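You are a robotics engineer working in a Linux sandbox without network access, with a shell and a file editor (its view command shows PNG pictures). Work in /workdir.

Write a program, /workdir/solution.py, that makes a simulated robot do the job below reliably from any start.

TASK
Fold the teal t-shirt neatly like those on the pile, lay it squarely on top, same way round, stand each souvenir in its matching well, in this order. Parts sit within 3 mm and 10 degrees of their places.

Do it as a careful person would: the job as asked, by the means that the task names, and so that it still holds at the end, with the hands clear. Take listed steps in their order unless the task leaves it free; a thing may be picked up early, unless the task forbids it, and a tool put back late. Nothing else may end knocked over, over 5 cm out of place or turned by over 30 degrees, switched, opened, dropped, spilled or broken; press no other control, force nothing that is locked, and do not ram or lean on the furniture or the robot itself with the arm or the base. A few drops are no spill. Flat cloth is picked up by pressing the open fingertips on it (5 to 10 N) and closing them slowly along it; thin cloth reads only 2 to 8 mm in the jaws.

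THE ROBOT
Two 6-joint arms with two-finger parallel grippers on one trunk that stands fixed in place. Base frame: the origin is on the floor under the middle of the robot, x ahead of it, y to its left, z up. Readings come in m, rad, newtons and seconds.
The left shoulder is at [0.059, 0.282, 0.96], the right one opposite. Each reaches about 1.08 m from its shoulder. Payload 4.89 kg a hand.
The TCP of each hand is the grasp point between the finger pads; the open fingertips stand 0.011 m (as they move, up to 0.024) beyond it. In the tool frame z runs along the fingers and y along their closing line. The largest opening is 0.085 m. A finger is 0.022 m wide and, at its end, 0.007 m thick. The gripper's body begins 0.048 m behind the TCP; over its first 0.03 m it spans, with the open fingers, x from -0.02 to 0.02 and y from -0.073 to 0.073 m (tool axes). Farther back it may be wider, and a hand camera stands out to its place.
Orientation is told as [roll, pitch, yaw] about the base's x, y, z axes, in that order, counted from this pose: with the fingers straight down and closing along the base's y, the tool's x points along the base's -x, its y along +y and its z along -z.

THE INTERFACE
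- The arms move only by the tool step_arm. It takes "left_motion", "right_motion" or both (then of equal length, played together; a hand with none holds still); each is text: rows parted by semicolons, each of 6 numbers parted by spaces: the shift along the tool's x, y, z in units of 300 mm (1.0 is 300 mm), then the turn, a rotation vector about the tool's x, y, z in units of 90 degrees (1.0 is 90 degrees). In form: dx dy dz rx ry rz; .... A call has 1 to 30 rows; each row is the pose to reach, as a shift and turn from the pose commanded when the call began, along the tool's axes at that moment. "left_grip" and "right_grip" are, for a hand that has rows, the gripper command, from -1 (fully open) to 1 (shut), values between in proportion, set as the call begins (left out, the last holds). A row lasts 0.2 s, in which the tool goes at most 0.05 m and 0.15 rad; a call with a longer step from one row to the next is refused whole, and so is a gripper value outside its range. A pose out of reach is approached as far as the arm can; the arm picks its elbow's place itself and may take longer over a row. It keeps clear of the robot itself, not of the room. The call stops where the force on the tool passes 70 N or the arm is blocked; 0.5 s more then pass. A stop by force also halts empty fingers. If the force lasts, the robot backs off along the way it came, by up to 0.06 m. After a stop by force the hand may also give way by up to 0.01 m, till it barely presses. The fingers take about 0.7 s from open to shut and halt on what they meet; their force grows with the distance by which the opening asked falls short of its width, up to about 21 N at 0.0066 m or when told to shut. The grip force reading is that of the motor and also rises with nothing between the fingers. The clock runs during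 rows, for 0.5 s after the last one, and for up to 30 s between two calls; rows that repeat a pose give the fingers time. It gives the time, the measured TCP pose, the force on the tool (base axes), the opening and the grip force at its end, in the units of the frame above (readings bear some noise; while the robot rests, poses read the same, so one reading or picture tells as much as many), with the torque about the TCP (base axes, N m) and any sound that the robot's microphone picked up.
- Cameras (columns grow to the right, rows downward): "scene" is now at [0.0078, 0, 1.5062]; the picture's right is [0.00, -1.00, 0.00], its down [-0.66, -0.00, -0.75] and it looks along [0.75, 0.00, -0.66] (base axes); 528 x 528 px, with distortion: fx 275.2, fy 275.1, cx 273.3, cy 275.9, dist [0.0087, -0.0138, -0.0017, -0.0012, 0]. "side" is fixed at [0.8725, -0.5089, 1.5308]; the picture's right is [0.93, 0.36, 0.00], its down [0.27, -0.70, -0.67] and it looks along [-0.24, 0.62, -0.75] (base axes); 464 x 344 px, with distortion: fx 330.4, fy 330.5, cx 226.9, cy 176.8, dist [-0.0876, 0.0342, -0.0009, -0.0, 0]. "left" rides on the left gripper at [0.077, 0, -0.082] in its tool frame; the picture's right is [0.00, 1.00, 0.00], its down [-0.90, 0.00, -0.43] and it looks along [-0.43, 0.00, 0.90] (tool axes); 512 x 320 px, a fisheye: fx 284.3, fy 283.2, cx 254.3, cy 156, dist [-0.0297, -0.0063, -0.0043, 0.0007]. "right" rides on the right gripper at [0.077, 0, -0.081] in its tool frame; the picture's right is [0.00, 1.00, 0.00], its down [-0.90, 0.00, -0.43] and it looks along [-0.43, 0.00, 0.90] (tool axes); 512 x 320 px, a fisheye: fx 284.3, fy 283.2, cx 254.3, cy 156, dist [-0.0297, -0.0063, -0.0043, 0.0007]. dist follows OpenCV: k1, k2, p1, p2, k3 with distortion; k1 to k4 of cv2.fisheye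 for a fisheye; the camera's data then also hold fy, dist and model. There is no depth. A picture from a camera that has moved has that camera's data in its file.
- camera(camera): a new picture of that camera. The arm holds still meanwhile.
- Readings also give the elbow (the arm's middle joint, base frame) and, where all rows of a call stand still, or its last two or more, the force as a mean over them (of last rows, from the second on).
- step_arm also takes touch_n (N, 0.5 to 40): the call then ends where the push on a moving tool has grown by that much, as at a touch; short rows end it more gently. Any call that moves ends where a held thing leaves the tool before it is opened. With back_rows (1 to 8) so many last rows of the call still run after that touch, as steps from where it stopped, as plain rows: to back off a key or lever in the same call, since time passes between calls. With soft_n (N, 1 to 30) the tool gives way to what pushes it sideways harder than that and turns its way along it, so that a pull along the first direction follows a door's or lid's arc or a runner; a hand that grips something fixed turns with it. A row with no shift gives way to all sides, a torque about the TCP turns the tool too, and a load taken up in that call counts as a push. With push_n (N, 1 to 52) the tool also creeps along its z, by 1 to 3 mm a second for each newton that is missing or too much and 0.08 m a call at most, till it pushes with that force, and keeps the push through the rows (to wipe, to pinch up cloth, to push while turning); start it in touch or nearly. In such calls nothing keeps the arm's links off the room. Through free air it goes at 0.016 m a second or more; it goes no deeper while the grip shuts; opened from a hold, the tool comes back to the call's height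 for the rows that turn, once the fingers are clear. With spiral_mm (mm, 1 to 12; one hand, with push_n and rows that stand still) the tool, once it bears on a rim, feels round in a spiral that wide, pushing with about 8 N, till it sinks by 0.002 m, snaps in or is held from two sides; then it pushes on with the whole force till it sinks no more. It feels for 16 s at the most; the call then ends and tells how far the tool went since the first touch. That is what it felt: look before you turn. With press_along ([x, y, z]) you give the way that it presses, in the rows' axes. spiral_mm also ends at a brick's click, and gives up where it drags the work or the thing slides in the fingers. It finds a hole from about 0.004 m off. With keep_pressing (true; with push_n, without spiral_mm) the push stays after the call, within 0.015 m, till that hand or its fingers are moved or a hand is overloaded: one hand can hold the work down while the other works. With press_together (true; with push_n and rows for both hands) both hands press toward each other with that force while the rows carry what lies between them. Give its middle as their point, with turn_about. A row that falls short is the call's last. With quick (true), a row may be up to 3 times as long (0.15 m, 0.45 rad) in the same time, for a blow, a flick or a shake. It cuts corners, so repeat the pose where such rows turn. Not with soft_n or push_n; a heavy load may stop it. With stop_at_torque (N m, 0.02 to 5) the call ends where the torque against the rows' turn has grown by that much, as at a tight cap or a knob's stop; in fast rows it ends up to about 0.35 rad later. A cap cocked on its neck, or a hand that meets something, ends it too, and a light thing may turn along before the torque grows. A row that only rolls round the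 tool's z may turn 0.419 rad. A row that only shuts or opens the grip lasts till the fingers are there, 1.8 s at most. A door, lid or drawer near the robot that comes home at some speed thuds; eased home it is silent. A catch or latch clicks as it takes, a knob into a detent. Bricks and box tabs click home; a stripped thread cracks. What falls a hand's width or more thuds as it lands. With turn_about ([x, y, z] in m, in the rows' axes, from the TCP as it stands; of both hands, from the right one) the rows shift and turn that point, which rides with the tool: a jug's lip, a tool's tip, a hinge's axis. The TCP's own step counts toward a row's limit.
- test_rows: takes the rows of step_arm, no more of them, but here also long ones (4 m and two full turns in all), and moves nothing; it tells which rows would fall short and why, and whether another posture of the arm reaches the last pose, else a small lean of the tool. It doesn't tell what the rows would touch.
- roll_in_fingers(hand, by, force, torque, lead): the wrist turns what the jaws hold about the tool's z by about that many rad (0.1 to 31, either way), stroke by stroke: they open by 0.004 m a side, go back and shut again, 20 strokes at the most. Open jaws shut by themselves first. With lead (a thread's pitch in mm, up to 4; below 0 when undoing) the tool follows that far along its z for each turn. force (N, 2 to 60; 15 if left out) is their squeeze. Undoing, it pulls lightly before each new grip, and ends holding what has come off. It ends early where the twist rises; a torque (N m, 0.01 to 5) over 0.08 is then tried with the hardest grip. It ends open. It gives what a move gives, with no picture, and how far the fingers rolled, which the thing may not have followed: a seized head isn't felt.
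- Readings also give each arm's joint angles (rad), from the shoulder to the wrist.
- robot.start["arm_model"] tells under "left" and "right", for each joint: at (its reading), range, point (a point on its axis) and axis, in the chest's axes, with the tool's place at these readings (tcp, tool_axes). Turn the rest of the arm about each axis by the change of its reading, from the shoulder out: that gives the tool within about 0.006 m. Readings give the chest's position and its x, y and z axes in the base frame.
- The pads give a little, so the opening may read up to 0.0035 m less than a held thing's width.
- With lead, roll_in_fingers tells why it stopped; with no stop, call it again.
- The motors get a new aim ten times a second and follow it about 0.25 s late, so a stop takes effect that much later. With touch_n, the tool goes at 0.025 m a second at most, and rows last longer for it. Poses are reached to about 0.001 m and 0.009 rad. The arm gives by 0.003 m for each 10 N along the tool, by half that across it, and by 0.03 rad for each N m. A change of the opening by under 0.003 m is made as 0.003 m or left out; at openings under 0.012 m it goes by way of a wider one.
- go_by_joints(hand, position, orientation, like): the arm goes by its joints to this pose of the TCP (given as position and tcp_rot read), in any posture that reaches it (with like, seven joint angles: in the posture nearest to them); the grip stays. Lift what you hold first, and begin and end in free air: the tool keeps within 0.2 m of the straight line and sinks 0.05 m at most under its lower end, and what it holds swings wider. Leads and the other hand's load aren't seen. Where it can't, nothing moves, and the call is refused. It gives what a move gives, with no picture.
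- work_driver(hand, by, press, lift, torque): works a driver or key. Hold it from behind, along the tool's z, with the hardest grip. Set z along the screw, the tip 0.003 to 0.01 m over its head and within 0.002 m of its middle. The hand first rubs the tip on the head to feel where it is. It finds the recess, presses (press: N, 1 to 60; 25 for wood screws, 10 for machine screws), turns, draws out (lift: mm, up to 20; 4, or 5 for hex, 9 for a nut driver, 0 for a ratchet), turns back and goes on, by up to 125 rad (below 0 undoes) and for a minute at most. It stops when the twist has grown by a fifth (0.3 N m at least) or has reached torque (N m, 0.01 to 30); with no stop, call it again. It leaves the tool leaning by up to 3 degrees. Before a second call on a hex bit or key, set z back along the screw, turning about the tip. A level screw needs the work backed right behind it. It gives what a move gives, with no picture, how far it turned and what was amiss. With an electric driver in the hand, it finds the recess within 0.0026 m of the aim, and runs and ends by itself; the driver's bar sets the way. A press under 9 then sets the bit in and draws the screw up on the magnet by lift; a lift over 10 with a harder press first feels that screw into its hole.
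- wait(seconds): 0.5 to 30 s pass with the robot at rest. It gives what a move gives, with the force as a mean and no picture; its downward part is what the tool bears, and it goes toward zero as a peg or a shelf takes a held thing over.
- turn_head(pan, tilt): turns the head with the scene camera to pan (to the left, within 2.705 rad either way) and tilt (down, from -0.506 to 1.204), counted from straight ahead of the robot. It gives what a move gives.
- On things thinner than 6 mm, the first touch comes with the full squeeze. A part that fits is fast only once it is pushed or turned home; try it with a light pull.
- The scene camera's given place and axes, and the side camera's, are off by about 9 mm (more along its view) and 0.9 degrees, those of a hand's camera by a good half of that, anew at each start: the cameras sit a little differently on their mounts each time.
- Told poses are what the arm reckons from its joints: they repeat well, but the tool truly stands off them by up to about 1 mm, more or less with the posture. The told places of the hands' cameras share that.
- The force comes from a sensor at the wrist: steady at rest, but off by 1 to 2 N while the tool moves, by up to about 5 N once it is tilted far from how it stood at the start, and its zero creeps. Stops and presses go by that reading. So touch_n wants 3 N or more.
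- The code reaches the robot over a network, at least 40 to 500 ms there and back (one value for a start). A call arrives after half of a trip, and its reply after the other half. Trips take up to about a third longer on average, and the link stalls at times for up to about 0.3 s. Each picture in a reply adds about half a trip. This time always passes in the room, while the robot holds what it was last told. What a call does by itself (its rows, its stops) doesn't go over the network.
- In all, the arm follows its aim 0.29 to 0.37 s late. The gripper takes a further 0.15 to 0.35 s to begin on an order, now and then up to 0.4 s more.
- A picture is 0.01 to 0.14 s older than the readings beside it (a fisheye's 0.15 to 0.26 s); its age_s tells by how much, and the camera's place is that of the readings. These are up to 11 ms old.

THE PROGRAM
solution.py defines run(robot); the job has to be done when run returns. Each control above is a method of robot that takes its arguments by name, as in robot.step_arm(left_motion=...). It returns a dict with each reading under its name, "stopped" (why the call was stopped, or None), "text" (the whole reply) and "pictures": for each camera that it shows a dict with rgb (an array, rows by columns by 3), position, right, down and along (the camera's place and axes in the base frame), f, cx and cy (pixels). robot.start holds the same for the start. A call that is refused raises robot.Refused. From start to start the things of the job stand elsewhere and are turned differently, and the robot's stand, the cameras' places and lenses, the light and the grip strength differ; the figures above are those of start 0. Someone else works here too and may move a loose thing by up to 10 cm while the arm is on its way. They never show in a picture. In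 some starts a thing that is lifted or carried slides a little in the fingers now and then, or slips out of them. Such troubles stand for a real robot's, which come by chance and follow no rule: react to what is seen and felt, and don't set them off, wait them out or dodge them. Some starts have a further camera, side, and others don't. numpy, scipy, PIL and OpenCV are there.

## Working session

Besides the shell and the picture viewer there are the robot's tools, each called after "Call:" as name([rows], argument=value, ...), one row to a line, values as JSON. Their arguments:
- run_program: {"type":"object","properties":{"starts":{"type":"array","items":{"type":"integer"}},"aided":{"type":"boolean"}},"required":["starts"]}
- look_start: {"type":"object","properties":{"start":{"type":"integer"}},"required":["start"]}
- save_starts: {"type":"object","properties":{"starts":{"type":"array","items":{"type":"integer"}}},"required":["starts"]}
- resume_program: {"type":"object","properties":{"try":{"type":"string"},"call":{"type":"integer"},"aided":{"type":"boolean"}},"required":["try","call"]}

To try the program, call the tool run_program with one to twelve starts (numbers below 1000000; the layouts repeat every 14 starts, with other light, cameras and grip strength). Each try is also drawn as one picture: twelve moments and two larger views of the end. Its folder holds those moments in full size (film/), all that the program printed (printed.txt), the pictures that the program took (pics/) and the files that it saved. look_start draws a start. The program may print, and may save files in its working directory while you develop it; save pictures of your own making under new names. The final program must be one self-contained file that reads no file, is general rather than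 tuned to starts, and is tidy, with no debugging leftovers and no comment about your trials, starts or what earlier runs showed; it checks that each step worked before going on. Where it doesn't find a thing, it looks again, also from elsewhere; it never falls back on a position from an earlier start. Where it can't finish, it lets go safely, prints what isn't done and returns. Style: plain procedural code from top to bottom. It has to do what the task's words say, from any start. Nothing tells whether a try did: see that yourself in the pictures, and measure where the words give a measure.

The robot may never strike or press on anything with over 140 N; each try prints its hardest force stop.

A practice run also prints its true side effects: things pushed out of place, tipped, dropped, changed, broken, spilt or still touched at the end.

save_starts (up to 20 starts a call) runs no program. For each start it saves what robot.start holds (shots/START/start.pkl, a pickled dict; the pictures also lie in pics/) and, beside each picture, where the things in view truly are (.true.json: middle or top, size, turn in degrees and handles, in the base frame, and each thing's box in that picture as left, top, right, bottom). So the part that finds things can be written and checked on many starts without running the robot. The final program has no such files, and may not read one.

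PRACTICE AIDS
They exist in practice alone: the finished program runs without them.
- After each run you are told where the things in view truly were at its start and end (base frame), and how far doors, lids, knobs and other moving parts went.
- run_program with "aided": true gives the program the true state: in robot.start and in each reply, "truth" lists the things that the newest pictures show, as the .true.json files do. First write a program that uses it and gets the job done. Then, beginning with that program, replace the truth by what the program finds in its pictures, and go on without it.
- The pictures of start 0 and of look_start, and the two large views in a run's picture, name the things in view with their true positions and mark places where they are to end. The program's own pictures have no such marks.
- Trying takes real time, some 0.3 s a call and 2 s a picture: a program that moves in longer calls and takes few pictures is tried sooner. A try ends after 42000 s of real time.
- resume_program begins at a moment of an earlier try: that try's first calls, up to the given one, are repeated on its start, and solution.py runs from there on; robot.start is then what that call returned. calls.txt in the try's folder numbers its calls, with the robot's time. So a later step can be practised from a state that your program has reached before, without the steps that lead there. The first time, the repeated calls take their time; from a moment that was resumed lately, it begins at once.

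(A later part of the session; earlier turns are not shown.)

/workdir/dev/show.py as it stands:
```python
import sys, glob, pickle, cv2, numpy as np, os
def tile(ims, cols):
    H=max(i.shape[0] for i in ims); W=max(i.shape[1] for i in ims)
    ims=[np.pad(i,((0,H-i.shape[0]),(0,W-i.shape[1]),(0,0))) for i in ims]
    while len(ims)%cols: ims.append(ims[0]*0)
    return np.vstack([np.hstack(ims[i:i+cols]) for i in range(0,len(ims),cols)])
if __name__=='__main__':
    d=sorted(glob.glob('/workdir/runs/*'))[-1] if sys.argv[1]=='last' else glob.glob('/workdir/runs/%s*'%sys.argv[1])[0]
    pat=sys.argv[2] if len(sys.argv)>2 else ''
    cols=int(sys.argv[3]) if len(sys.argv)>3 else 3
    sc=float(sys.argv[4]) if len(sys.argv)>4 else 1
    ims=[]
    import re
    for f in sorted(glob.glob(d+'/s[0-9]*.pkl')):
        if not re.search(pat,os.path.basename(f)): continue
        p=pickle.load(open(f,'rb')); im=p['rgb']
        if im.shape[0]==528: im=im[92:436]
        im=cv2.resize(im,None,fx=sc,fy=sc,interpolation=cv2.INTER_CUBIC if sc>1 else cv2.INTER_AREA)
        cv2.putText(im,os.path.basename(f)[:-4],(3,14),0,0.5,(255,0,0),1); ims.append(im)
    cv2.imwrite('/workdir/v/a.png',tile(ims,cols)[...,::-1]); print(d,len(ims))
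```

```bash
cd /workdir; cat src/d_carry.py src/z_dev.py dev/main_rigid.py dev/build.sh dev/load.py
```

```text
# ---------------------------------------------------------------- finding and moving rigid things

VIEWPOINTS = [(0.68, 0.22), (0.68, 0.0), (0.86, 0.3), (0.84, 0.05), (0.66, 0.42), (0.68, -0.22), (0.84, -0.2),
              (0.8, 0.5)]


def make_way(hand):
    """Send the other hand to its rest."""
    other = OTHER[hand]
    if np.linalg.norm(aim(other)[0] - rest_pose(other)[0]) > 0.05:
        travel({other: rest_pose(other)}, 0.9)


def view_from(x, y):
    """A picture of the table from a hand above this place."""
    hand = 'left' if y > -0.1 else 'right'
    make_way(hand)
    spot = vec(x, y, 1.0)
    yaw = 0.5 * outward(hand, spot)
    travel({hand: (spot, down(yaw, max(least_tilt(hand, spot, yaw) or 0, 0.05)))}, 0.9, {hand: WIDE}, settle=2)
    return photo(hand)


def survey(names):
    """Look from one place after another till the named souvenirs, or the stand, have been seen."""
    missing = list(names)
    for x, y in VIEWPOINTS:
        picture = view_from(x, y)
        for name in list(missing):
            found = find_stand(picture) if name == 'stand' else find_souvenir(picture, name)
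            if found is not None:
                state[name] = found
                missing.remove(name)
                compare(name)  #D
        if not missing:
            return
    raise Setback('cannot find the ' + ' and the '.join(missing))


def hand_hull(gap):
    """Points on the fingers, the gripper's body and its camera, in tool axes."""
    sections = ((tip_depth(gap), 0.0075, 0.011), (0.005, 0.009, 0.011), (-0.012, 0.014, 0.011), (-0.025, 0.03, 0.015),
                (-0.045, 0.04, 0.02))
    fingers = [(x * half, s * (gap / 2 + y * out), z) for z, out, half in sections
               for s in (-1, 1) for x in (-1, 0, 1) for y in (0, 0.5, 1)]
    body = [(x, y, -0.06) for x in (-0.035, 0, 0.035) for y in (-0.04, 0, 0.04)]
    camera = [(x, y, z) for x, z in ((0.059, -0.07), (0.095, -0.088), (0.082, -0.117), (0.077, -0.079))
              for y in (-0.02, 0, 0.02)]
    return np.array(fingers + body + camera)


def obstacles(skip):
    """What stands on the table, as rows of x, y, yaw, half length, half width and top."""
    rows = [(*state['stand'], STAND_SIZE[0] / 2, STAND_SIZE[1] / 2, STAND_TOP)] if skip != 'stand' else []
    for name in SOUVENIRS:
        if name != skip:
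            shape = resting(name, state[name]['rest'])[0]
            low, high = shape.min(axis=0), shape.max(axis=0)
            middle = placed((low + high) / 2, state[name]['where'], 0)
            rows.append((*middle[:2], state[name]['where'][2], *(high - low)[:2] / 2, state[name]['floor'] + high[2]))
    return np.array(rows + [(x, y, 0, 0.008, 0.008, TABLE + 0.022) for x, y in state['heap']])


def room(points, boxes):
    """How far the points stay clear of the boxes and of the table."""
    x, y = points[:, :1] - boxes[:, 0], points[:, 1:2] - boxes[:, 1]
    cos, sin = np.cos(boxes[:, 2]), np.sin(boxes[:, 2])
    beside = np.maximum(np.abs(x * cos + y * sin) - boxes[:, 3], np.abs(y * cos - x * sin) - boxes[:, 4])
    return min(np.maximum(beside, 2.5 * (points[:, 2:] - boxes[:, 5])).min(), 2.5 * (points[:, 2].min() - TABLE))


def frame_of(name, spot):
    """Origin and axes of a souvenir at a spot."""
    return level(spot['where'], spot['floor'] + resting(name, spot['rest'])[1]), spin(UP * spot['where'][2]) @ spot['rest']


def carried(pose, before, after):
    """Where a pose gets to when it rides with a frame from `before` to `after`."""
    turn = after[1] @ before[1].T
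    return after[0] + turn @ (pose[0] - before[0]), turn @ pose[1]


def grasps(name):
    """Tool poses and widths that take a souvenir between level fingers, the most upright first."""
    part, (origin, axes) = SOUVENIRS[name], frame_of(name, state[name])
    widths = part['widths']
    middle = origin + axes[:, 2] * (part['grip'] + 0.008)
    lowest = state[name]['floor'] + (part['grip'] if state[name]['rest'] is UPRIGHT else 0.003)
    for tilt in (0, 0.15, -0.15, 0.3, -0.3, 0.45, -0.45, 0.6, -0.6, 0.72, -0.72, -0.85, -1.0):
        for k in range(0, 24, 6 if len(widths) == 2 else 1):
            closing, width = axes @ heading(k * np.pi / 12), widths[k // 6 % len(widths)]
            if abs(closing[2]) < 0.05:
                tool = down(bearing(closing) - np.pi / 2, tilt)
                tip = middle + tool[:, 2] * 0.008
                tip[2] = max(tip[2], lowest + 0.011 * abs(np.sin(tilt)))
                yield tips_at(tip, tool, width), width


def backed(pose, length=0.065):
    """The pose drawn back along the fingers."""
    return pose[0] - pose[1][:, 2] * length, pose[1]


def plan_carry(name, spots, hands=HANDS):
    """The roomiest and most upright way to take a souvenir to one of the spots (best first), or None."""
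    boxes, here, best = obstacles(name), frame_of(name, state[name]), None
    for pick, width in grasps(name):
        tilt = np.arccos(np.clip(-pick[1][2, 2], -1, 1))
        if best and best['score'] > 1.2 - tilt:
            break
        able = [hand for hand in hands if reachable(hand, pick[0] + UP * 0.03, pick[1])]
        gap = max(width, 0.028 * (name == 'pawn')) + 0.014
        clear = room(pick[0] + hand_hull(gap) @ pick[1].T, boxes) if able else -1
        for rank, spot in enumerate(spots if clear > -0.012 else []):
            put = carried(pick, here, frame_of(name, spot))
            for hand in able:
                if reachable(hand, put[0] + UP * 0.06, put[1]):
                    least = min(clear, room(put[0] + hand_hull(width + 0.008) @ put[1].T, boxes), 0.006)
                    rolls = abs(posture(hand, *pick)[3]) + abs(posture(hand, *put)[3])
                    score = 240 * least - tilt - 0.05 * rolls - 0.02 * rank
                    if least > (0.0005 if 'well' in spot else -0.012) and (not best or score > best['score']):
                        best = dict(score=score, hand=hand, pick=pick, put=put, width=width, gap=gap, spot=spot)
            if best and best['spot'] is spot and best['pick'] is pick:
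                break
    return best


def free_spots(name, xs, ys, nearest, rest=UPRIGHT, yaws=None):
    """Places on the table with room for a souvenir and the fingers, nearest to a point first."""
    boxes = obstacles(name)
    places = [vec(x, y, TABLE + 0.05) for x in xs for y in ys]
    boxes[:, 5] = 2.0
    places = sorted((p for p in places if room(p[None], boxes) > 0.042), key=lambda p: dist(p, nearest))[:10]
    return [dict(where=vec(p[0], p[1], yaw), rest=rest, floor=TABLE) for p in places
            for yaw in ([state[name]['where'][2]] if yaws is None else yaws)]


def plan_step(name, spots):
    """A carry to the spots, or else one that stands the souvenir up or brings it where both hands reach."""
    now = state[name]
    plan = plan_carry(name, spots) if now['rest'] is UPRIGHT else None
    middle = np.arange(state['near'] + 0.08, 0.86, 0.025), np.arange(-0.08, 0.36, 0.025)
    turns = np.arange(8) * np.pi / 4
    if now['rest'] is not UPRIGHT:
        plan = plan_carry(name, free_spots(name, *middle, (0.75, 0.15), UPRIGHT, turns))
    if plan is None:
        # A toppled one is laid with its foot away from the robot, so that tilted fingers can stand it up.
        foot = bearing(-now['rest'][:, 2]) if now['rest'] is not UPRIGHT else None
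        yaws = now['where'][2] + vec(0.7, -0.7, 0) if foot is None else -foot + vec(0, -0.5, 0.5, -1.2, 1.2)
        plan = plan_carry(name, free_spots(name, *middle, (0.75, 0.05), now['rest'], yaws))
    if plan is None:
        raise Setback('cannot reach the ' + name)
    return plan


def holding(hand, width):
    return abs(opening(hand) - width) < 0.0045


def take(name, plan):
    """Look at a souvenir from close by and grasp it. Returns the tool's pose, or None if that has to be redone."""
    hand, planned = plan['hand'], frame_of(name, state[name])
    make_way(hand)
    travel({hand: backed(plan['pick'])}, 0.84, {hand: plan['gap']}, settle=2)
    found = find_souvenir(photo(hand), name)
    if found is None:
        survey([name])
        return None
    if len(SOUVENIRS[name]['widths']) == 1 and found['rest'] is UPRIGHT:
        found['where'][2] = state[name]['where'][2]
    elif found['rest'] is UPRIGHT:
        period = np.pi if name == 'house' else np.pi / 2
        found['where'][2] = state[name]['where'][2] + wrap(found['where'][2] - state[name]['where'][2], period)
    state[name] = found
    compare(name)  #D
    seen = frame_of(name, found)
    if np.linalg.norm(seen[0] - planned[0]) > 0.012 or angle_between(seen[1], planned[1]) > 0.35:
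        return None
    pick = carried(plan['pick'], planned, seen)
    move({hand: [backed(pick, 0.045), pick]}, 0.12)
    grip({hand: 0.0})
    log('took', name, opening(hand), force(hand))  #D
    if holding(hand, plan['width']):
        return pick
    let_go(hand, plan['gap'])
    return None


def let_go(hand, gap):
    """Open the fingers and draw them back."""
    grip({hand: gap}, 2)
    move({hand: backed(aim(hand))}, 0.2, settle=2)


def bring(hand, name, put):
    """Carry what the hand holds to above a pose, clear of all that stands along the way. Tells if it still holds it."""
    boxes, start, width = obstacles(name), aim(hand), opening(hand)
    way = np.linspace(start[0], put[0], 20)
    passed = [box[5] for box in boxes if min(dist(p, box) for p in way) < 0.06 + np.hypot(box[3], box[4])]
    height = max(passed + [TABLE]) + 0.015 + max(start[0][2] - state[name]['floor'], 0.04)
    travel({hand: raised(hand, put, max(height, put[0][2] + 0.05 * (name in state['due'])))}, height, speed=0.22, settle=2)
    return opening(hand) > width - 0.004


def set_down(hand, put):
    """Lower what the hand holds till it bears on something. Returns how far above the pose that was."""
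    move({hand: (put[0] + UP * 0.013, put[1])}, 0.12)
    move({hand: (put[0] - UP * 0.004, put[1])}, 0.025, touch_n=4)
    return measured(hand)[0][2] - put[0][2]


def look_at_stand(hand):
    """Measure the stand anew from where the hand is. Tells whether it was seen."""
    picture = photo(hand)
    where, share = fit_stand(picture, state['stand'])
    where = where if share > 0.7 else find_stand(picture)
    log('stand share', share)  #D
    if where is not None:
        where[2] = state['stand'][2] + wrap(where[2] - state['stand'][2])
        state['stand'] = where
        for name in state['seated']:
            state[name]['where'] = well_of(name)
        compare('stand')  #D
    return where is not None


def insert(hand, name, put):
    """Lower a held souvenir into its well, feeling round for the well if it bears on the rim."""
    before = level(state['stand'], 0), spin(UP * state['stand'][2])
    if not look_at_stand(hand):
        return False
    after = level(state['stand'], 0), spin(UP * state['stand'][2])
    put = carried(put, before, after)
    if dist(before[0], after[0]) > 0.01:
        travel({hand: raised(hand, put, aim(hand)[0][2])}, aim(hand)[0][2], speed=0.2, settle=2)
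        return reachable(hand, *put) and insert(hand, name, put)
    move({hand: (put[0] + UP * 0.045, put[1])}, 0.15)
    above = set_down(hand, put)
    log('insert', name, 'above', above, force(hand)); inspect(hand, name)  #D
    if above > 0.004:
        play({hand: [aim(hand)] * 3}, push_n=8, spiral_mm=4, press_along=list(aim(hand)[1].T @ -UP))
        above = measured(hand)[0][2] - put[0][2]
        log('spiral', name, 'above', above, measured(hand)[0] - put[0], force(hand)); inspect(hand, name)  #D
    return above < 0.004


def carry(name, spots):
    """One step of a souvenir toward the spots: look, grasp, carry, set down, let go and look again."""
    plan = plan_step(name, spots)
    hand, spot = plan['hand'], plan['spot']
    log('plan', name, hand, plan['score'], 'tilt', np.degrees(np.arccos(-plan['pick'][1][2, 2])), spot['where'], 'well' in spot)  #D
    pick = take(name, plan)
    if pick is None:
        return
    put = carried(pick, frame_of(name, state[name]), frame_of(name, spot))
    state['due'] = [name] if 'well' in spot else []
    if not bring(hand, name, put):
        survey([name])
        return
    if 'well' not in spot:
        set_down(hand, put)
    elif not insert(hand, name, put):
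        move({hand: raised(hand, aim(hand), aim(hand)[0][2] + 0.03)}, 0.1)
        spot = dict(state[name])
        if bring(hand, name, pick):
            set_down(hand, pick)
    let_go(hand, plan['width'] + 0.009)
    picture = photo(hand)
    if 'well' in spot and looks_seated(picture, name):
        state[name] = dict(spot, where=well_of(name))
        state['seated'].append(name)
        return
    found = find_souvenir(picture, name)
    if found is None:
        survey([name])
    else:
        state[name] = found
        compare(name)  #D


def seat(name):
    """Stand a souvenir in its well."""
    for _ in range(7):
        well, count = well_of(name), {'house': 2, 'cube': 4, 'tower': 4}.get(name, 12)
        yaws = sorted(well[2] + np.arange(count) * 2 * np.pi / count, key=lambda a: abs(wrap(a - state[name]['where'][2])))
        carry(name, [dict(where=vec(*well[:2], yaw), rest=UPRIGHT, floor=STAND_TOP - WELL_DEPTH, well=True) for yaw in yaws])
        if name in state['seated']:
            return
    raise Setback('the %s is not in its well' % name)


def drag(hand, start, goal, top, gap, relook):
    """Slide a flat thing from (x, y, yaw) toward the goal under open fingertips, as far as the hand reaches.

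    relook() measures the thing from just above it and returns its place, or None.
    """
    goal = vec(goal[0], goal[1], start[2] + wrap(goal[2] - start[2]))
    yaw = outward(hand, start) - 0.5 * (goal[2] - start[2])
    for share in np.arange(1.0, 0.0, -0.05):
        end = start + (goal - start) * share
        tilts = [least_tilt(hand, level(p, top), yaw + p[2] - start[2], 0.01) for p in (start, end)]
        if None not in tilts:
            break
    else:
        raise Setback('out of reach')

    def pressing(where, rise=0.0):
        axes = down(yaw + where[2] - start[2], max(tilts))
        return tips_at(level(where, top + rise + 0.011 * np.sin(max(tilts))), axes, gap)

    make_way(hand)
    travel({hand: backed(pressing(start), 0.08)}, 0.86, {hand: gap}, settle=2)
    seen = relook()
    if seen is None or dist(seen, start) > 0.02:
        return
    move({hand: pressing(seen, 0.006)}, 0.15)
    move({hand: pressing(seen, -0.008)}, 0.025, touch_n=6)
    rise = measured(hand)[0][2] - pressing(seen)[0][2]
    log('drag', seen, end, 'rise', rise, force(hand))  #D
    move({hand: pressing(end, rise)}, 0.1, 0.25, push_n=8, press_along=list(aim(hand)[1].T @ -UP))
    log('dragged', measured(hand)[0] - pressing(end)[0], force(hand))  #D
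    move({hand: [raised(hand, aim(hand), aim(hand)[0][2] + 0.01), backed(pressing(end), 0.08)]}, 0.2, settle=2)
    return end


def slide_stand(goal, tolerance):
    """Slide the stand to (x, y, yaw)."""
    for _ in range(6):
        here = state['stand']
        if dist(here, goal) < tolerance and abs(wrap(here[2] - goal[2])) < 20 * tolerance:
            return
        hand = 'left' if least_tilt(hand := 'left', level(here, STAND_TOP), outward(hand, here), 0.01) is not None else 'right'
        end = drag(hand, here, goal, STAND_TOP, 0.06, lambda: state['stand'] if look_at_stand(hand) else None)
        if end is not None:
            state['stand'] = end
        if not look_at_stand(hand):
            survey(['stand'])
    raise Setback('the stand will not slide')


def lane_distance(p, a, b):
    """Distance of a point from the stretch between two others."""
    way = np.subtract(b[:2], a[:2])
    share = np.clip(np.subtract(p[:2], a[:2]) @ way / max(way @ way, 1e-9), 0, 1)
    return dist(p, a[:2] + way * share)


def clear_lane(goal, border):
    """Park at the near left every souvenir that is right of the border or in the stand's way to the goal."""
    def in_the_way(p, margin):
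        return p[1] < border + margin or lane_distance(p, state['stand'], goal) < 0.11 + margin

    for _ in range(16):
        names = [name for name in SOUVENIRS if in_the_way(state[name]['where'], 0) or state[name]['rest'] is not UPRIGHT]
        if not names:
            return
        name = max(names, key=lambda n: room(level(state[n]['where'], TABLE + 0.02)[None], obstacles(n) + [0, 0, 0, 0, 0, 1]))
        xs, ys = np.arange(state['near'] + 0.05, 1.0, 0.015), np.arange(border + 0.015, state['left'] - 0.04, 0.015)
        spots = [spot for x in xs for spot in free_spots(name, [x], ys, (x, border)) if not in_the_way(spot['where'], 0.01)]
        carry(name, sorted(spots, key=lambda spot: dist(spot['where'], (state['near'], border + 0.05)))[:12])
    raise Setback('cannot clear the table')



# ---------------------------------------------------------------- dev hooks
import pickle, time, traceback
DEV = dict(n=0, tag='', truth={}, t0=time.time())
def log(*a):
    with open('log.txt', 'a') as f: print('[%.1f|%d]' % (state['reading']['t'], time.time() - DEV['t0']), *[np.round(x, 4).tolist() if isinstance(x, (np.ndarray, float, np.floating)) else x for x in a], file=f)
def tag(t):
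    DEV['tag'] = t; log('==', t)
def check_reply(r, paths, done):
    keys = ('_mean force', '_position', '_tcp_rot', '_force', '_torque', '_width', '_joint', '_elbow', 'chest', 'head pan', 'joints allow')
    nt = [l for l in r['text'].split('\n') if not (any(k in l[:26] for k in keys) or l.startswith('t: '))]
    if nt or r['stopped'] or not done: log('   !!', done, (r['stopped'] or '')[:90], [x[:170] for x in nt if x != r['stopped']])
_call = call
def call(control, **arguments):
    r = _call(control, **arguments)
    if control == 'camera':
        DEV['last'] = r.get('truth') or []
        DEV['truth'].update({(t['name'].split()[-1] if 'folded' not in t['name'] else 'pile'): t for t in DEV['last'][::-1]})
    return r
def keep(camera, picture):
    DEV['n'] += 1
    pickle.dump(dict(picture, truth=DEV['last'], mount=dict(state['mount']), state={k: v for k, v in state['reading'].items() if k not in ('pictures', 'truth', 'text', 'arm_model')}), open('s%03d_%s_%s.pkl' % (DEV['n'], DEV['tag'], camera), 'wb'))
def compare(name):
    t = DEV['truth'].get(name); w = state[name]['where'] if name in SOUVENIRS else state[name]
    extra = ['misfit %.2f' % (state[name]['misfit'] * 1000), '' if state[name]['rest'] is UPRIGHT else 'LYING'] if name in SOUVENIRS else []
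    if t: log('  see', name, w, 'err', np.round((w[:2] - t['centre'][:2]) * 1000, 1), round(float(np.degrees(wrap(w[2] - np.radians(t.get('yaw', 0)), np.pi / 2))), 1), 'tilt', t.get('tilt'), *extra)
    else: log('  see', name, w, *extra)
def inspect(hand, name):
    photo(hand); t, s = DEV['truth'].get(name), DEV['truth'].get('stand')
    if t and s:
        w = placed(vec(*SOUVENIRS[name]['well'], 0), vec(*s['centre'][:2], np.radians(s['yaw'])), 0)
        log('  true', name, np.array(t['centre']) - w, t.get('yaw'), s['yaw'], 'tilt', t.get('tilt'), 'in tool', measured(hand)[1].T @ (t['centre'] - measured(hand)[0]))

def run(robot):
    state.update(robot=robot, reading=robot.start, mount={}, table_colour={}, seated=[], due=[], heap=[])
    state['aim'] = {hand: measured(hand) for hand in HANDS}
    try: job()
    except Exception as e:
        log(traceback.format_exc()); print('FAILED', repr(e))
def job():
    tag('calib')
    move({h: (vec(0.66, 0.3 * SIDE[h], 1.08), down(0, 0.5)) for h in HANDS}, 0.35, 1.3, settle=2)
    for h in HANDS:
        e, ok = mount_error(photo(h), opening(h)); state['mount'][h] = e; log(h, e, ok.mean())
    state['near'], state['left'] = table_edges(photo('scene')); log('edges scene', state['near'], state['left'])
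    tag('survey'); survey(list(SOUVENIRS) + ['stand'])
    tag('multi'); S = state['stand']
    for yaw, gap, back in ((0, 0.085, 0.07), (1.3, 0.045, 0.07), (-1.6, 0.025, 0.07), (0, 0.06, 0.16)):
        for tilt in np.arange(0, 0.8, 0.05):
            R = spin(np.cross(heading(outward('left', S)), UP) * tilt) @ down(yaw + outward('left', S)); P = backed(tips_at(level(S, STAND_TOP + 0.02), R, gap), back)
            if reachable('left', *P): break
        travel({'left': P}, 0.86, {'left': gap}, settle=2); photo('left'); call('wait', seconds=0.5); look_at_stand('left')
    home = state['stand'].copy(); goal = vec(0.93, max(0.355, home[1]), home[2])
    tag('park'); clear_lane(goal, 0.29)
    tag('slide'); slide_stand(goal, 0.02)
    tag('back'); slide_stand(home, 0.006)
    for name in SOUVENIRS:
        tag('seat-' + name)
        try: seat(name)
        except Setback as e: print(e); log(e)
    travel({h: rest_pose(h) for h in HANDS}, 0.9)
    print('seated', state['seated'], state['reading']['t'])
#!/bin/bash
# dev/build.sh MAIN : dev build
cd /workdir; cat src/[a-y]_*.py src/z_dev.py "$@" > solution.py; python3 -c "import ast;ast.parse(open('/workdir/solution.py').read())"
"""exec the src sections into one namespace for offline tests"""
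import glob, pickle, os, sys, json, re, time
sys.path.insert(0, '/workdir/dev')
from show import tile
for f in sorted(glob.glob('/workdir/src/[a-y]_*.py')): exec(compile(open(f).read(), f, 'exec'))
def log(*a): pass
def reset(): state.update(mount={}, table_colour={}, seated=[], due=[], heap=[])
def tool_of(st, h):
    r, p, y = st[h + '_tcp_rot']; return np.array(st[h + '_position']), down(y, -p, r)
def pic(f):
    p = pickle.load(open(f, 'rb')); cam = f[:-4].split('_')[-1]
    q = prepared(cam, dict(p), tool_of(p['state'], cam) if cam in HANDS else None); q['cam'] = cam; q['file'] = f
    q['T'] = {t['name'].split()[-1] if 'folded' not in t['name'] else 'pile': t for t in (p.get('truth') or [])[::-1]}
    return q
def files(run, pat): return [f for f in sorted(glob.glob('/workdir/runs/%s/s[0-9]*.pkl' % run)) if re.search(pat, os.path.basename(f))]
def save(ims, cols): cv2.imwrite('/workdir/v/a.png', tile(ims, cols)[..., ::-1])
np.set_printoptions(precision=4, suppress=True, linewidth=170)
reset()
```

Call:
run_program(starts=[0,1,2,3,4,5,6,7,8,9,10,11], aided=true)

```text
start 0: the program ran to its end; ended at 225 s after 127 calls; force stops 0; side effects: none; picture: runs/010_start0/film.png
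truly, at the start (base frame, m): teal t-shirt middle [0.744, -0.255, 0.766], its own corners (two of the hem, then the upper outer ends) [[0.692, -0.284, 0.746], [0.713, -0.235, 0.742], [0.758, -0.288, 0.741], [0.727, -0.11, 0.747]], the middle of its top edge [0.78, -0.213, 0.742], 20% lying open; souvenir stand middle [0.896, 0.136, 0.747], turned -163.0 degrees; white souvenir pawn middle [0.691, 0.142, 0.762], turned -91.0 degrees; yellow souvenir cube middle [0.836, 0.264, 0.752], turned 6.0 degrees; red souvenir house middle [0.809, 0.013, 0.758], turned -1.0 degrees; purple souvenir tower middle [0.677, 0.294, 0.767], turned 101.0 degrees; orange souvenir vase middle [0.708, -0.007, 0.763], turned 61.0 degrees
truly, at the end (base frame, m): teal t-shirt middle [0.744, -0.255, 0.766], its own corners (two of the hem, then the upper outer ends) [[0.692, -0.284, 0.746], [0.713, -0.235, 0.742], [0.758, -0.288, 0.741], [0.727, -0.11, 0.747]], the middle of its top edge [0.78, -0.213, 0.742], 20% lying open; souvenir stand middle [0.925, 0.317, 0.747], turned -164.0 degrees; white souvenir pawn middle [0.615, 0.456, 0.762], turned -91.0 degrees; yellow souvenir cube middle [0.615, 0.394, 0.752], turned 4.0 degrees; red souvenir house middle [0.616, 0.335, 0.758], turned 2.0 degrees; purple souvenir tower middle [0.677, 0.294, 0.767], turned 101.0 degrees; orange souvenir vase middle [0.675, 0.365, 0.763], turned 61.0 degrees; folded teal t-shirt middle [0.893, -0.502, 0.771], turned -120.0 degrees
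FAILED Setback('the stand will not slide')

start 1: the program ran to its end; ended at 184 s after 109 calls; force stops 0; side effects: none; picture: runs/010_start1/film.png
truly, at the start (base frame, m): teal t-shirt middle [0.861, -0.228, 0.766], its own corners (two of the hem, then the upper outer ends) [[0.818, -0.27, 0.746], [0.825, -0.217, 0.742], [0.882, -0.255, 0.741], [0.804, -0.094, 0.747]], the middle of its top edge [0.883, -0.177, 0.742], 20% lying open; souvenir stand middle [0.885, 0.235, 0.747], turned -54.0 degrees; white souvenir pawn middle [0.821, 0.095, 0.762], turned 174.0 degrees; yellow souvenir cube middle [0.729, 0.234, 0.752], turned 75.0 degrees; red souvenir house middle [1.028, -0.001, 0.758], turned 112.0 degrees; purple souvenir tower middle [0.764, -0.145, 0.767], turned 67.0 degrees; orange souvenir vase middle [0.749, -0.033, 0.763], turned 11.0 degrees
truly, at the end (base frame, m): teal t-shirt middle [0.861, -0.228, 0.766], its own corners (two of the hem, then the upper outer ends) [[0.818, -0.27, 0.746], [0.825, -0.217, 0.742], [0.882, -0.255, 0.741], [0.804, -0.094, 0.747]], the middle of its top edge [0.883, -0.177, 0.742], 20% lying open; souvenir stand middle [0.885, 0.235, 0.747], turned -54.0 degrees; white souvenir pawn middle [0.821, 0.095, 0.762], turned 174.0 degrees; yellow souvenir cube middle [0.66, 0.41, 0.752], turned 80.0 degrees; red souvenir house middle [0.662, 0.337, 0.758], turned 109.0 degrees; purple souvenir tower middle [0.764, -0.145, 0.767], turned 67.0 degrees; orange souvenir vase middle [0.72, 0.335, 0.763], turned 12.0 degrees; folded teal t-shirt middle [0.832, -0.612, 0.771], turned -103.0 degrees
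solution.py:857: RuntimeWarning: invalid value encountered in arccos
  log('plan', name, hand, plan['score'], 'tilt', np.degrees(np.arccos(-plan['pick'][1][2, 2])), spot['where'], 'well' in spot)  #D
FAILED Setback('cannot clear the table')

start 2: the program ran to its end; ended at 197 s after 115 calls; force stops 0; side effects: none; picture: runs/010_start2/film.png
truly, at the start (base frame, m): teal t-shirt middle [0.873, -0.325, 0.766], its own corners (two of the hem, then the upper outer ends) [[0.825, -0.36, 0.746], [0.84, -0.308, 0.742], [0.891, -0.355, 0.741], [0.838, -0.183, 0.747]], the middle of its top edge [0.904, -0.278, 0.742], 20% lying open; souvenir stand middle [0.934, 0.164, 0.747], turned -143.0 degrees; white souvenir pawn middle [0.77, -0.024, 0.762], turned -117.0 degrees; yellow souvenir cube middle [0.857, -0.127, 0.752], turned 142.0 degrees; red souvenir house middle [0.676, 0.246, 0.758], turned -102.0 degrees; purple souvenir tower middle [0.791, 0.022, 0.767], turned -4.0 degrees; orange souvenir vase middle [0.773, 0.111, 0.763], turned -160.0 degrees
truly, at the end (base frame, m): teal t-shirt middle [0.873, -0.325, 0.766], its own corners (two of the hem, then the upper outer ends) [[0.825, -0.36, 0.746], [0.84, -0.308, 0.742], [0.891, -0.355, 0.741], [0.838, -0.183, 0.747]], the middle of its top edge [0.904, -0.278, 0.742], 20% lying open; souvenir stand middle [0.932, 0.32, 0.747], turned -143.0 degrees; white souvenir pawn middle [0.621, 0.455, 0.762], turned -117.0 degrees; yellow souvenir cube middle [0.607, 0.395, 0.752], turned 149.0 degrees; red souvenir house middle [0.592, 0.335, 0.758], turned -102.0 degrees; purple souvenir tower middle [0.681, 0.394, 0.767], turned -1.0 degrees; orange souvenir vase middle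 [0.651, 0.334, 0.763], turned -160.0 degrees; folded teal t-shirt middle [0.849, -0.615, 0.771], turned -65.0 degrees
FAILED Setback('the stand will not slide')

start 3: the program ran to its end; ended at 207 s after 152 calls; force stops 0; side effects: none; picture: runs/010_start3/film.png
truly, at the start (base frame, m): teal t-shirt middle [0.753, -0.377, 0.766], its own corners (two of the hem, then the upper outer ends) [[0.693, -0.38, 0.746], [0.734, -0.345, 0.742], [0.75, -0.412, 0.741], [0.801, -0.239, 0.747]], the middle of its top edge [0.804, -0.355, 0.742], 20% lying open; souvenir stand middle [0.933, 0.16, 0.747], turned -130.0 degrees; white souvenir pawn middle [0.686, 0.164, 0.762], turned -30.0 degrees; yellow souvenir cube middle [0.819, -0.02, 0.752], turned 137.0 degrees; red souvenir house middle [0.707, 0.067, 0.758], turned -5.0 degrees; purple souvenir tower middle [0.745, 0.243, 0.767], turned 96.0 degrees; orange souvenir vase middle [0.723, -0.155, 0.763], turned -95.0 degrees
truly, at the end (base frame, m): teal t-shirt middle [0.753, -0.377, 0.766], its own corners (two of the hem, then the upper outer ends) [[0.693, -0.38, 0.746], [0.734, -0.345, 0.742], [0.75, -0.412, 0.741], [0.801, -0.239, 0.747]], the middle of its top edge [0.804, -0.355, 0.742], 20% lying open; souvenir stand middle [0.93, 0.231, 0.747], turned -126.0 degrees; white souvenir pawn middle [0.668, 0.379, 0.762], turned -31.0 degrees; yellow souvenir cube middle [0.597, 0.393, 0.752], turned 144.0 degrees; red souvenir house middle [0.593, 0.336, 0.758], turned -4.0 degrees; purple souvenir tower middle [0.638, 0.438, 0.767], turned 91.0 degrees; orange souvenir vase middle [0.654, 0.318, 0.763], turned -95.0 degrees; folded teal t-shirt middle [0.781, -0.614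, 0.771], turned -82.0 degrees; folded teal t-shirt middle [0.795, -0.614, 0.75], turned -84.0 degrees
FAILED Setback('the stand will not slide')

start 4: the program ran to its end; ended at 162 s after 125 calls; force stops 0; side effects: none; picture: runs/010_start4/film.png
truly, at the start (base frame, m): teal t-shirt middle [0.742, -0.218, 0.766], its own corners (two of the hem, then the upper outer ends) [[0.685, -0.236, 0.746], [0.716, -0.192, 0.742], [0.748, -0.253, 0.741], [0.755, -0.073, 0.747]], the middle of its top edge [0.786, -0.184, 0.742], 20% lying open; souvenir stand middle [0.774, 0.062, 0.747], turned 11.0 degrees; white souvenir pawn middle [0.856, 0.294, 0.762], turned 96.0 degrees; yellow souvenir cube middle [0.687, 0.196, 0.752], turned -104.0 degrees; red souvenir house middle [0.925, 0.181, 0.758], turned -4.0 degrees; purple souvenir tower middle [0.923, -0.034, 0.767], turned -161.0 degrees; orange souvenir vase middle [0.614, 0.033, 0.763], turned 38.0 degrees
truly, at the end (base frame, m): teal t-shirt middle [0.742, -0.218, 0.766], its own corners (two of the hem, then the upper outer ends) [[0.685, -0.236, 0.746], [0.716, -0.192, 0.742], [0.748, -0.253, 0.741], [0.755, -0.073, 0.747]], the middle of its top edge [0.786, -0.184, 0.742], 20% lying open; souvenir stand middle [0.911, 0.312, 0.747], turned 12.0 degrees; white souvenir pawn middle [0.651, 0.396, 0.762], turned 96.0 degrees; yellow souvenir cube middle [0.593, 0.394, 0.752], turned -104.0 degrees; red souvenir house middle [0.592, 0.335, 0.758], turned -3.0 degrees; purple souvenir tower middle [0.591, 0.453, 0.767], turned -161.0 degrees; orange souvenir vase middle [0.651, 0.335, 0.763], turned 39.0 degrees; folded teal t-shirt middle [0.859, -0.572, 0.771],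 turned -82.0 degrees
FAILED Setback('the stand will not slide')

start 5: the program ran to its end; ended at 200 s after 145 calls; force stops 0; side effects: none; picture: runs/010_start5/film.png
truly, at the start (base frame, m): teal t-shirt middle [0.836, -0.254, 0.766], its own corners (two of the hem, then the upper outer ends) [[0.779, -0.273, 0.746], [0.809, -0.228, 0.742], [0.843, -0.288, 0.741], [0.846, -0.109, 0.747]], the middle of its top edge [0.879, -0.219, 0.742], 21% lying open; souvenir stand middle [0.927, 0.188, 0.747], turned -145.0 degrees; white souvenir pawn middle [0.689, 0.013, 0.762], turned -130.0 degrees; yellow souvenir cube middle [0.709, 0.223, 0.752], turned 115.0 degrees; red souvenir house middle [0.786, 0.151, 0.758], turned -64.0 degrees; purple souvenir tower middle [0.72, 0.13, 0.767], turned -17.0 degrees; orange souvenir vase middle [0.65, 0.092, 0.763], turned 89.0 degrees
truly, at the end (base frame, m): teal t-shirt middle [0.836, -0.254, 0.766], its own corners (two of the hem, then the upper outer ends) [[0.779, -0.273, 0.746], [0.809, -0.228, 0.742], [0.843, -0.288, 0.741], [0.846, -0.109, 0.747]], the middle of its top edge [0.879, -0.219, 0.742], 21% lying open; souvenir stand middle [0.928, 0.32, 0.747], turned -146.0 degrees; white souvenir pawn middle [0.612, 0.472, 0.762], turned -130.0 degrees; yellow souvenir cube middle [0.612, 0.335, 0.752], turned 118.0 degrees; red souvenir house middle [0.656, 0.379, 0.758], turned -63.0 degrees; purple souvenir tower middle [0.61, 0.411, 0.767], turned -16.0 degrees; orange souvenir vase middle [0.672, 0.306, 0.763], turned 89.0 degrees
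FAILED Setback('the stand will not slide')

start 6: the program ran to its end; ended at 178 s after 117 calls; force stops 0; side effects: none; picture: runs/010_start6/film.png
truly, at the start (base frame, m): teal t-shirt middle [0.754, -0.257, 0.766], its own corners (two of the hem, then the upper outer ends) [[0.713, -0.301, 0.746], [0.719, -0.247, 0.742], [0.777, -0.284, 0.741], [0.695, -0.124, 0.747]], the middle of its top edge [0.776, -0.206, 0.742], 20% lying open; souvenir stand middle [0.897, 0.117, 0.747], turned 65.0 degrees; white souvenir pawn middle [0.736, 0.244, 0.762], turned -51.0 degrees; yellow souvenir cube middle [0.808, 0.228, 0.752], turned 91.0 degrees; red souvenir house middle [0.641, 0.013, 0.758], turned -78.0 degrees; purple souvenir tower middle [0.657, 0.287, 0.767], turned -132.0 degrees; orange souvenir vase middle [0.642, 0.14, 0.763], turned 129.0 degrees
truly, at the end (base frame, m): teal t-shirt middle [0.754, -0.257, 0.766], its own corners (two of the hem, then the upper outer ends) [[0.713, -0.301, 0.746], [0.719, -0.247, 0.742], [0.777, -0.284, 0.741], [0.695, -0.124, 0.747]], the middle of its top edge [0.776, -0.206, 0.742], 20% lying open; souvenir stand middle [0.897, 0.118, 0.747], turned 65.0 degrees; white souvenir pawn middle [0.676, 0.395, 0.762], turned -51.0 degrees; yellow souvenir cube middle [0.615, 0.409, 0.752], turned 91.0 degrees; red souvenir house middle [0.617, 0.336, 0.758], turned -77.0 degrees; purple souvenir tower middle [0.616, 0.47, 0.767], turned -121.0 degrees; orange souvenir vase middle [0.676, 0.335, 0.763], turned 129.0 degrees; folded teal t-shirt middle [0.84, -0.519, 0.771], turned -115.0 degrees; folded teal t-shirt middle [0.846, -0.525, 0.75], turned -118.0 degrees
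FAILED Setback('the stand will not slide')

start 7: the program ran to its end; ended at 183 s after 127 calls; force stops 0; side effects: none; picture: runs/010_start7/film.png
truly, at the start (base frame, m): teal t-shirt middle [0.835, -0.301, 0.766], its own corners (two of the hem, then the upper outer ends) [[0.785, -0.334, 0.746], [0.802, -0.283, 0.742], [0.851, -0.332, 0.741], [0.805, -0.158, 0.747]], the middle of its top edge [0.867, -0.255, 0.742], 20% lying open; souvenir stand middle [0.894, 0.064, 0.747], turned 99.0 degrees; white souvenir pawn middle [0.864, -0.193, 0.762], turned -167.0 degrees; yellow souvenir cube middle [0.727, 0.041, 0.752], turned 64.0 degrees; red souvenir house middle [0.684, 0.149, 0.758], turned -83.0 degrees; purple souvenir tower middle [0.738, 0.204, 0.767], turned 44.0 degrees; orange souvenir vase middle [0.753, -0.107, 0.763], turned -84.0 degrees
truly, at the end (base frame, m): teal t-shirt middle [0.835, -0.301, 0.766], its own corners (two of the hem, then the upper outer ends) [[0.785, -0.334, 0.746], [0.802, -0.283, 0.742], [0.851, -0.332, 0.741], [0.805, -0.158, 0.747]], the middle of its top edge [0.867, -0.255, 0.742], 20% lying open; souvenir stand middle [0.894, 0.065, 0.747], turned 99.0 degrees; white souvenir pawn middle [0.679, 0.393, 0.762], turned -167.0 degrees; yellow souvenir cube middle [0.617, 0.408, 0.752], turned 69.0 degrees; red souvenir house middle [0.619, 0.335, 0.758], turned -84.0 degrees; purple souvenir tower middle [0.738, 0.335, 0.767], turned 44.0 degrees; orange souvenir vase middle [0.678, 0.334, 0.763], turned -84.0 degrees
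FAILED Setback('the stand will not slide')

start 8: the program ran to its end; ended at 140 s after 111 calls; force stops 0; side effects: none; picture: runs/010_start8/film.png
truly, at the start (base frame, m): teal t-shirt middle [0.85, -0.216, 0.766], its own corners (two of the hem, then the upper outer ends) [[0.805, -0.255, 0.746], [0.815, -0.202, 0.742], [0.87, -0.245, 0.741], [0.803, -0.078, 0.747]], the middle of its top edge [0.876, -0.167, 0.742], 20% lying open; souvenir stand middle [0.823, 0.086, 0.747], turned -4.0 degrees; white souvenir pawn middle [0.82, 0.266, 0.762], turned 59.0 degrees; yellow souvenir cube middle [0.883, 0.304, 0.752], turned 54.0 degrees; red souvenir house middle [0.711, 0.308, 0.758], turned -83.0 degrees; purple souvenir tower middle [0.64, 0.168, 0.767], turned 102.0 degrees; orange souvenir vase middle [0.636, 0.23, 0.763], turned 82.0 degrees; folded teal t-shirt middle [0.745, -0.529, 0.771], turned -77.0 degrees; folded teal t-shirt middle [0.758, -0.528, 0.75], turned -80.0 degrees
truly, at the end (base frame, m): teal t-shirt middle [0.85, -0.216, 0.766], its own corners (two of the hem, then the upper outer ends) [[0.805, -0.255, 0.746], [0.815, -0.202, 0.742], [0.87, -0.245, 0.741], [0.803, -0.078, 0.747]], the middle of its top edge [0.876, -0.167, 0.742], 20% lying open; souvenir stand middle [0.919, 0.321, 0.747], turned -4.0 degrees; white souvenir pawn middle [0.651, 0.319, 0.762], turned 59.0 degrees; yellow souvenir cube middle [0.592, 0.334, 0.752], turned 55.0 degrees; red souvenir house middle [0.711, 0.308, 0.758], turned -83.0 degrees; purple souvenir tower middle [0.59, 0.454, 0.767], turned 91.0 degrees; orange souvenir vase middle [0.606, 0.394, 0.763], turned 82.0 degrees; folded teal t-shirt middle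 [0.745, -0.529, 0.771], turned -77.0 degrees; folded teal t-shirt middle [0.758, -0.528, 0.75], turned -80.0 degrees
FAILED Setback('the stand will not slide')

start 9: the program ran to its end; ended at 149 s after 105 calls; force stops 0; side effects: none; picture: runs/010_start9/film.png
truly, at the start (base frame, m): teal t-shirt middle [0.826, -0.127, 0.766], its own corners (two of the hem, then the upper outer ends) [[0.766, -0.125, 0.746], [0.81, -0.094, 0.742], [0.821, -0.162, 0.741], [0.886, 0.006, 0.747]], the middle of its top edge [0.879, -0.109, 0.742], 20% lying open; souvenir stand middle [0.845, 0.183, 0.747], turned -108.0 degrees; white souvenir pawn middle [0.733, 0.337, 0.762], turned -16.0 degrees; yellow souvenir cube middle [0.638, 0.005, 0.752], turned -35.0 degrees; red souvenir house middle [0.721, 0.276, 0.758], turned -120.0 degrees; purple souvenir tower middle [0.63, 0.242, 0.767], turned 35.0 degrees; orange souvenir vase middle [0.826, 0.339, 0.763], turned -170.0 degrees; folded teal t-shirt middle [0.854, -0.488, 0.771], turned -58.0 degrees
truly, at the end (base frame, m): teal t-shirt middle [0.826, -0.127, 0.766], its own corners (two of the hem, then the upper outer ends) [[0.766, -0.125, 0.746], [0.81, -0.094, 0.742], [0.821, -0.162, 0.741], [0.886, 0.006, 0.747]], the middle of its top edge [0.879, -0.109, 0.742], 20% lying open; souvenir stand middle [0.914, 0.312, 0.747], turned -107.0 degrees; white souvenir pawn middle [0.733, 0.337, 0.762], turned -16.0 degrees; yellow souvenir cube middle [0.617, 0.334, 0.752], turned -35.0 degrees; red souvenir house middle [0.617, 0.455, 0.758], turned -118.0 degrees; purple souvenir tower middle [0.675, 0.319, 0.767], turned 42.0 degrees; orange souvenir vase middle [0.63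, 0.392, 0.763], turned -169.0 degrees; folded teal t-shirt middle [0.854, -0.488, 0.771], turned -58.0 degrees; folded teal t-shirt middle [0.866, -0.489, 0.75], turned -60.0 degrees
FAILED Setback('the stand will not slide')

start 10: the program ran to its end; ended at 178 s after 125 calls; force stops 0; side effects: none; picture: runs/010_start10/film.png
truly, at the start (base frame, m): teal t-shirt middle [0.825, -0.372, 0.766], its own corners (two of the hem, then the upper outer ends) [[0.767, -0.389, 0.746], [0.799, -0.345, 0.742], [0.83, -0.407, 0.741], [0.841, -0.227, 0.747]], the middle of its top edge [0.869, -0.339, 0.742], 20% lying open; souvenir stand middle [0.869, 0.124, 0.747], turned 100.0 degrees; white souvenir pawn middle [0.857, -0.002, 0.762], turned -74.0 degrees; yellow souvenir cube middle [0.611, -0.056, 0.752], turned 96.0 degrees; red souvenir house middle [0.747, 0.219, 0.758], turned 76.0 degrees; purple souvenir tower middle [0.666, 0.046, 0.767], turned 58.0 degrees; orange souvenir vase middle [0.637, 0.136, 0.763], turned 144.0 degrees
truly, at the end (base frame, m): teal t-shirt middle [0.825, -0.372, 0.766], its own corners (two of the hem, then the upper outer ends) [[0.767, -0.389, 0.746], [0.799, -0.345, 0.742], [0.83, -0.407, 0.741], [0.841, -0.227, 0.747]], the middle of its top edge [0.869, -0.339, 0.742], 20% lying open; souvenir stand middle [0.871, 0.128, 0.747], turned 100.0 degrees; white souvenir pawn middle [0.605, 0.452, 0.762], turned -74.0 degrees; yellow souvenir cube middle [0.622, 0.391, 0.752], turned 97.0 degrees; red souvenir house middle [0.608, 0.334, 0.758], turned 74.0 degrees; purple souvenir tower middle [0.683, 0.394, 0.767], turned 60.0 degrees; orange souvenir vase middle [0.666, 0.331,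 0.763], turned 144.0 degrees
FAILED Setback('the stand will not slide')

start 11: the program ran to its end; ended at 258 s after 165 calls; force stops 0; side effects: none; picture: runs/010_start11/film.png
truly, at the start (base frame, m): teal t-shirt middle [0.748, -0.418, 0.766], its own corners (two of the hem, then the upper outer ends) [[0.689, -0.425, 0.746], [0.727, -0.387, 0.742], [0.749, -0.453, 0.741], [0.787, -0.277, 0.747]], the middle of its top edge [0.798, -0.392, 0.742], 21% lying open; souvenir stand middle [0.858, -0.077, 0.747], turned 115.0 degrees; white souvenir pawn middle [0.664, 0.009, 0.762], turned -45.0 degrees; yellow souvenir cube middle [1.024, 0.005, 0.752], turned -155.0 degrees; red souvenir house middle [0.732, -0.113, 0.758], turned -95.0 degrees; purple souvenir tower middle [0.612, -0.113, 0.767], turned -46.0 degrees; orange souvenir vase middle [0.806, 0.099, 0.763], turned 23.0 degrees; folded teal t-shirt middle [0.812, -0.707, 0.771], turned -77.0 degrees
truly, at the end (base frame, m): teal t-shirt middle [0.748, -0.418, 0.766], its own corners (two of the hem, then the upper outer ends) [[0.689, -0.425, 0.746], [0.727, -0.387, 0.742], [0.749, -0.453, 0.741], [0.787, -0.277, 0.747]], the middle of its top edge [0.798, -0.392, 0.742], 21% lying open; souvenir stand middle [0.858, -0.076, 0.747], turned 115.0 degrees; white souvenir pawn middle [0.722, 0.303, 0.762], turned -45.0 degrees; yellow souvenir cube middle [0.665, 0.339, 0.752], turned -154.0 degrees; red souvenir house middle [0.606, 0.335, 0.758], turned -97.0 degrees; purple souvenir tower middle [0.77, 0.364, 0.767], turned -48.0 degrees; orange souvenir vase middle [0.708, 0.379, 0.763], turned 23.0 degrees
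FAILED Setback('the stand will not slide')
```

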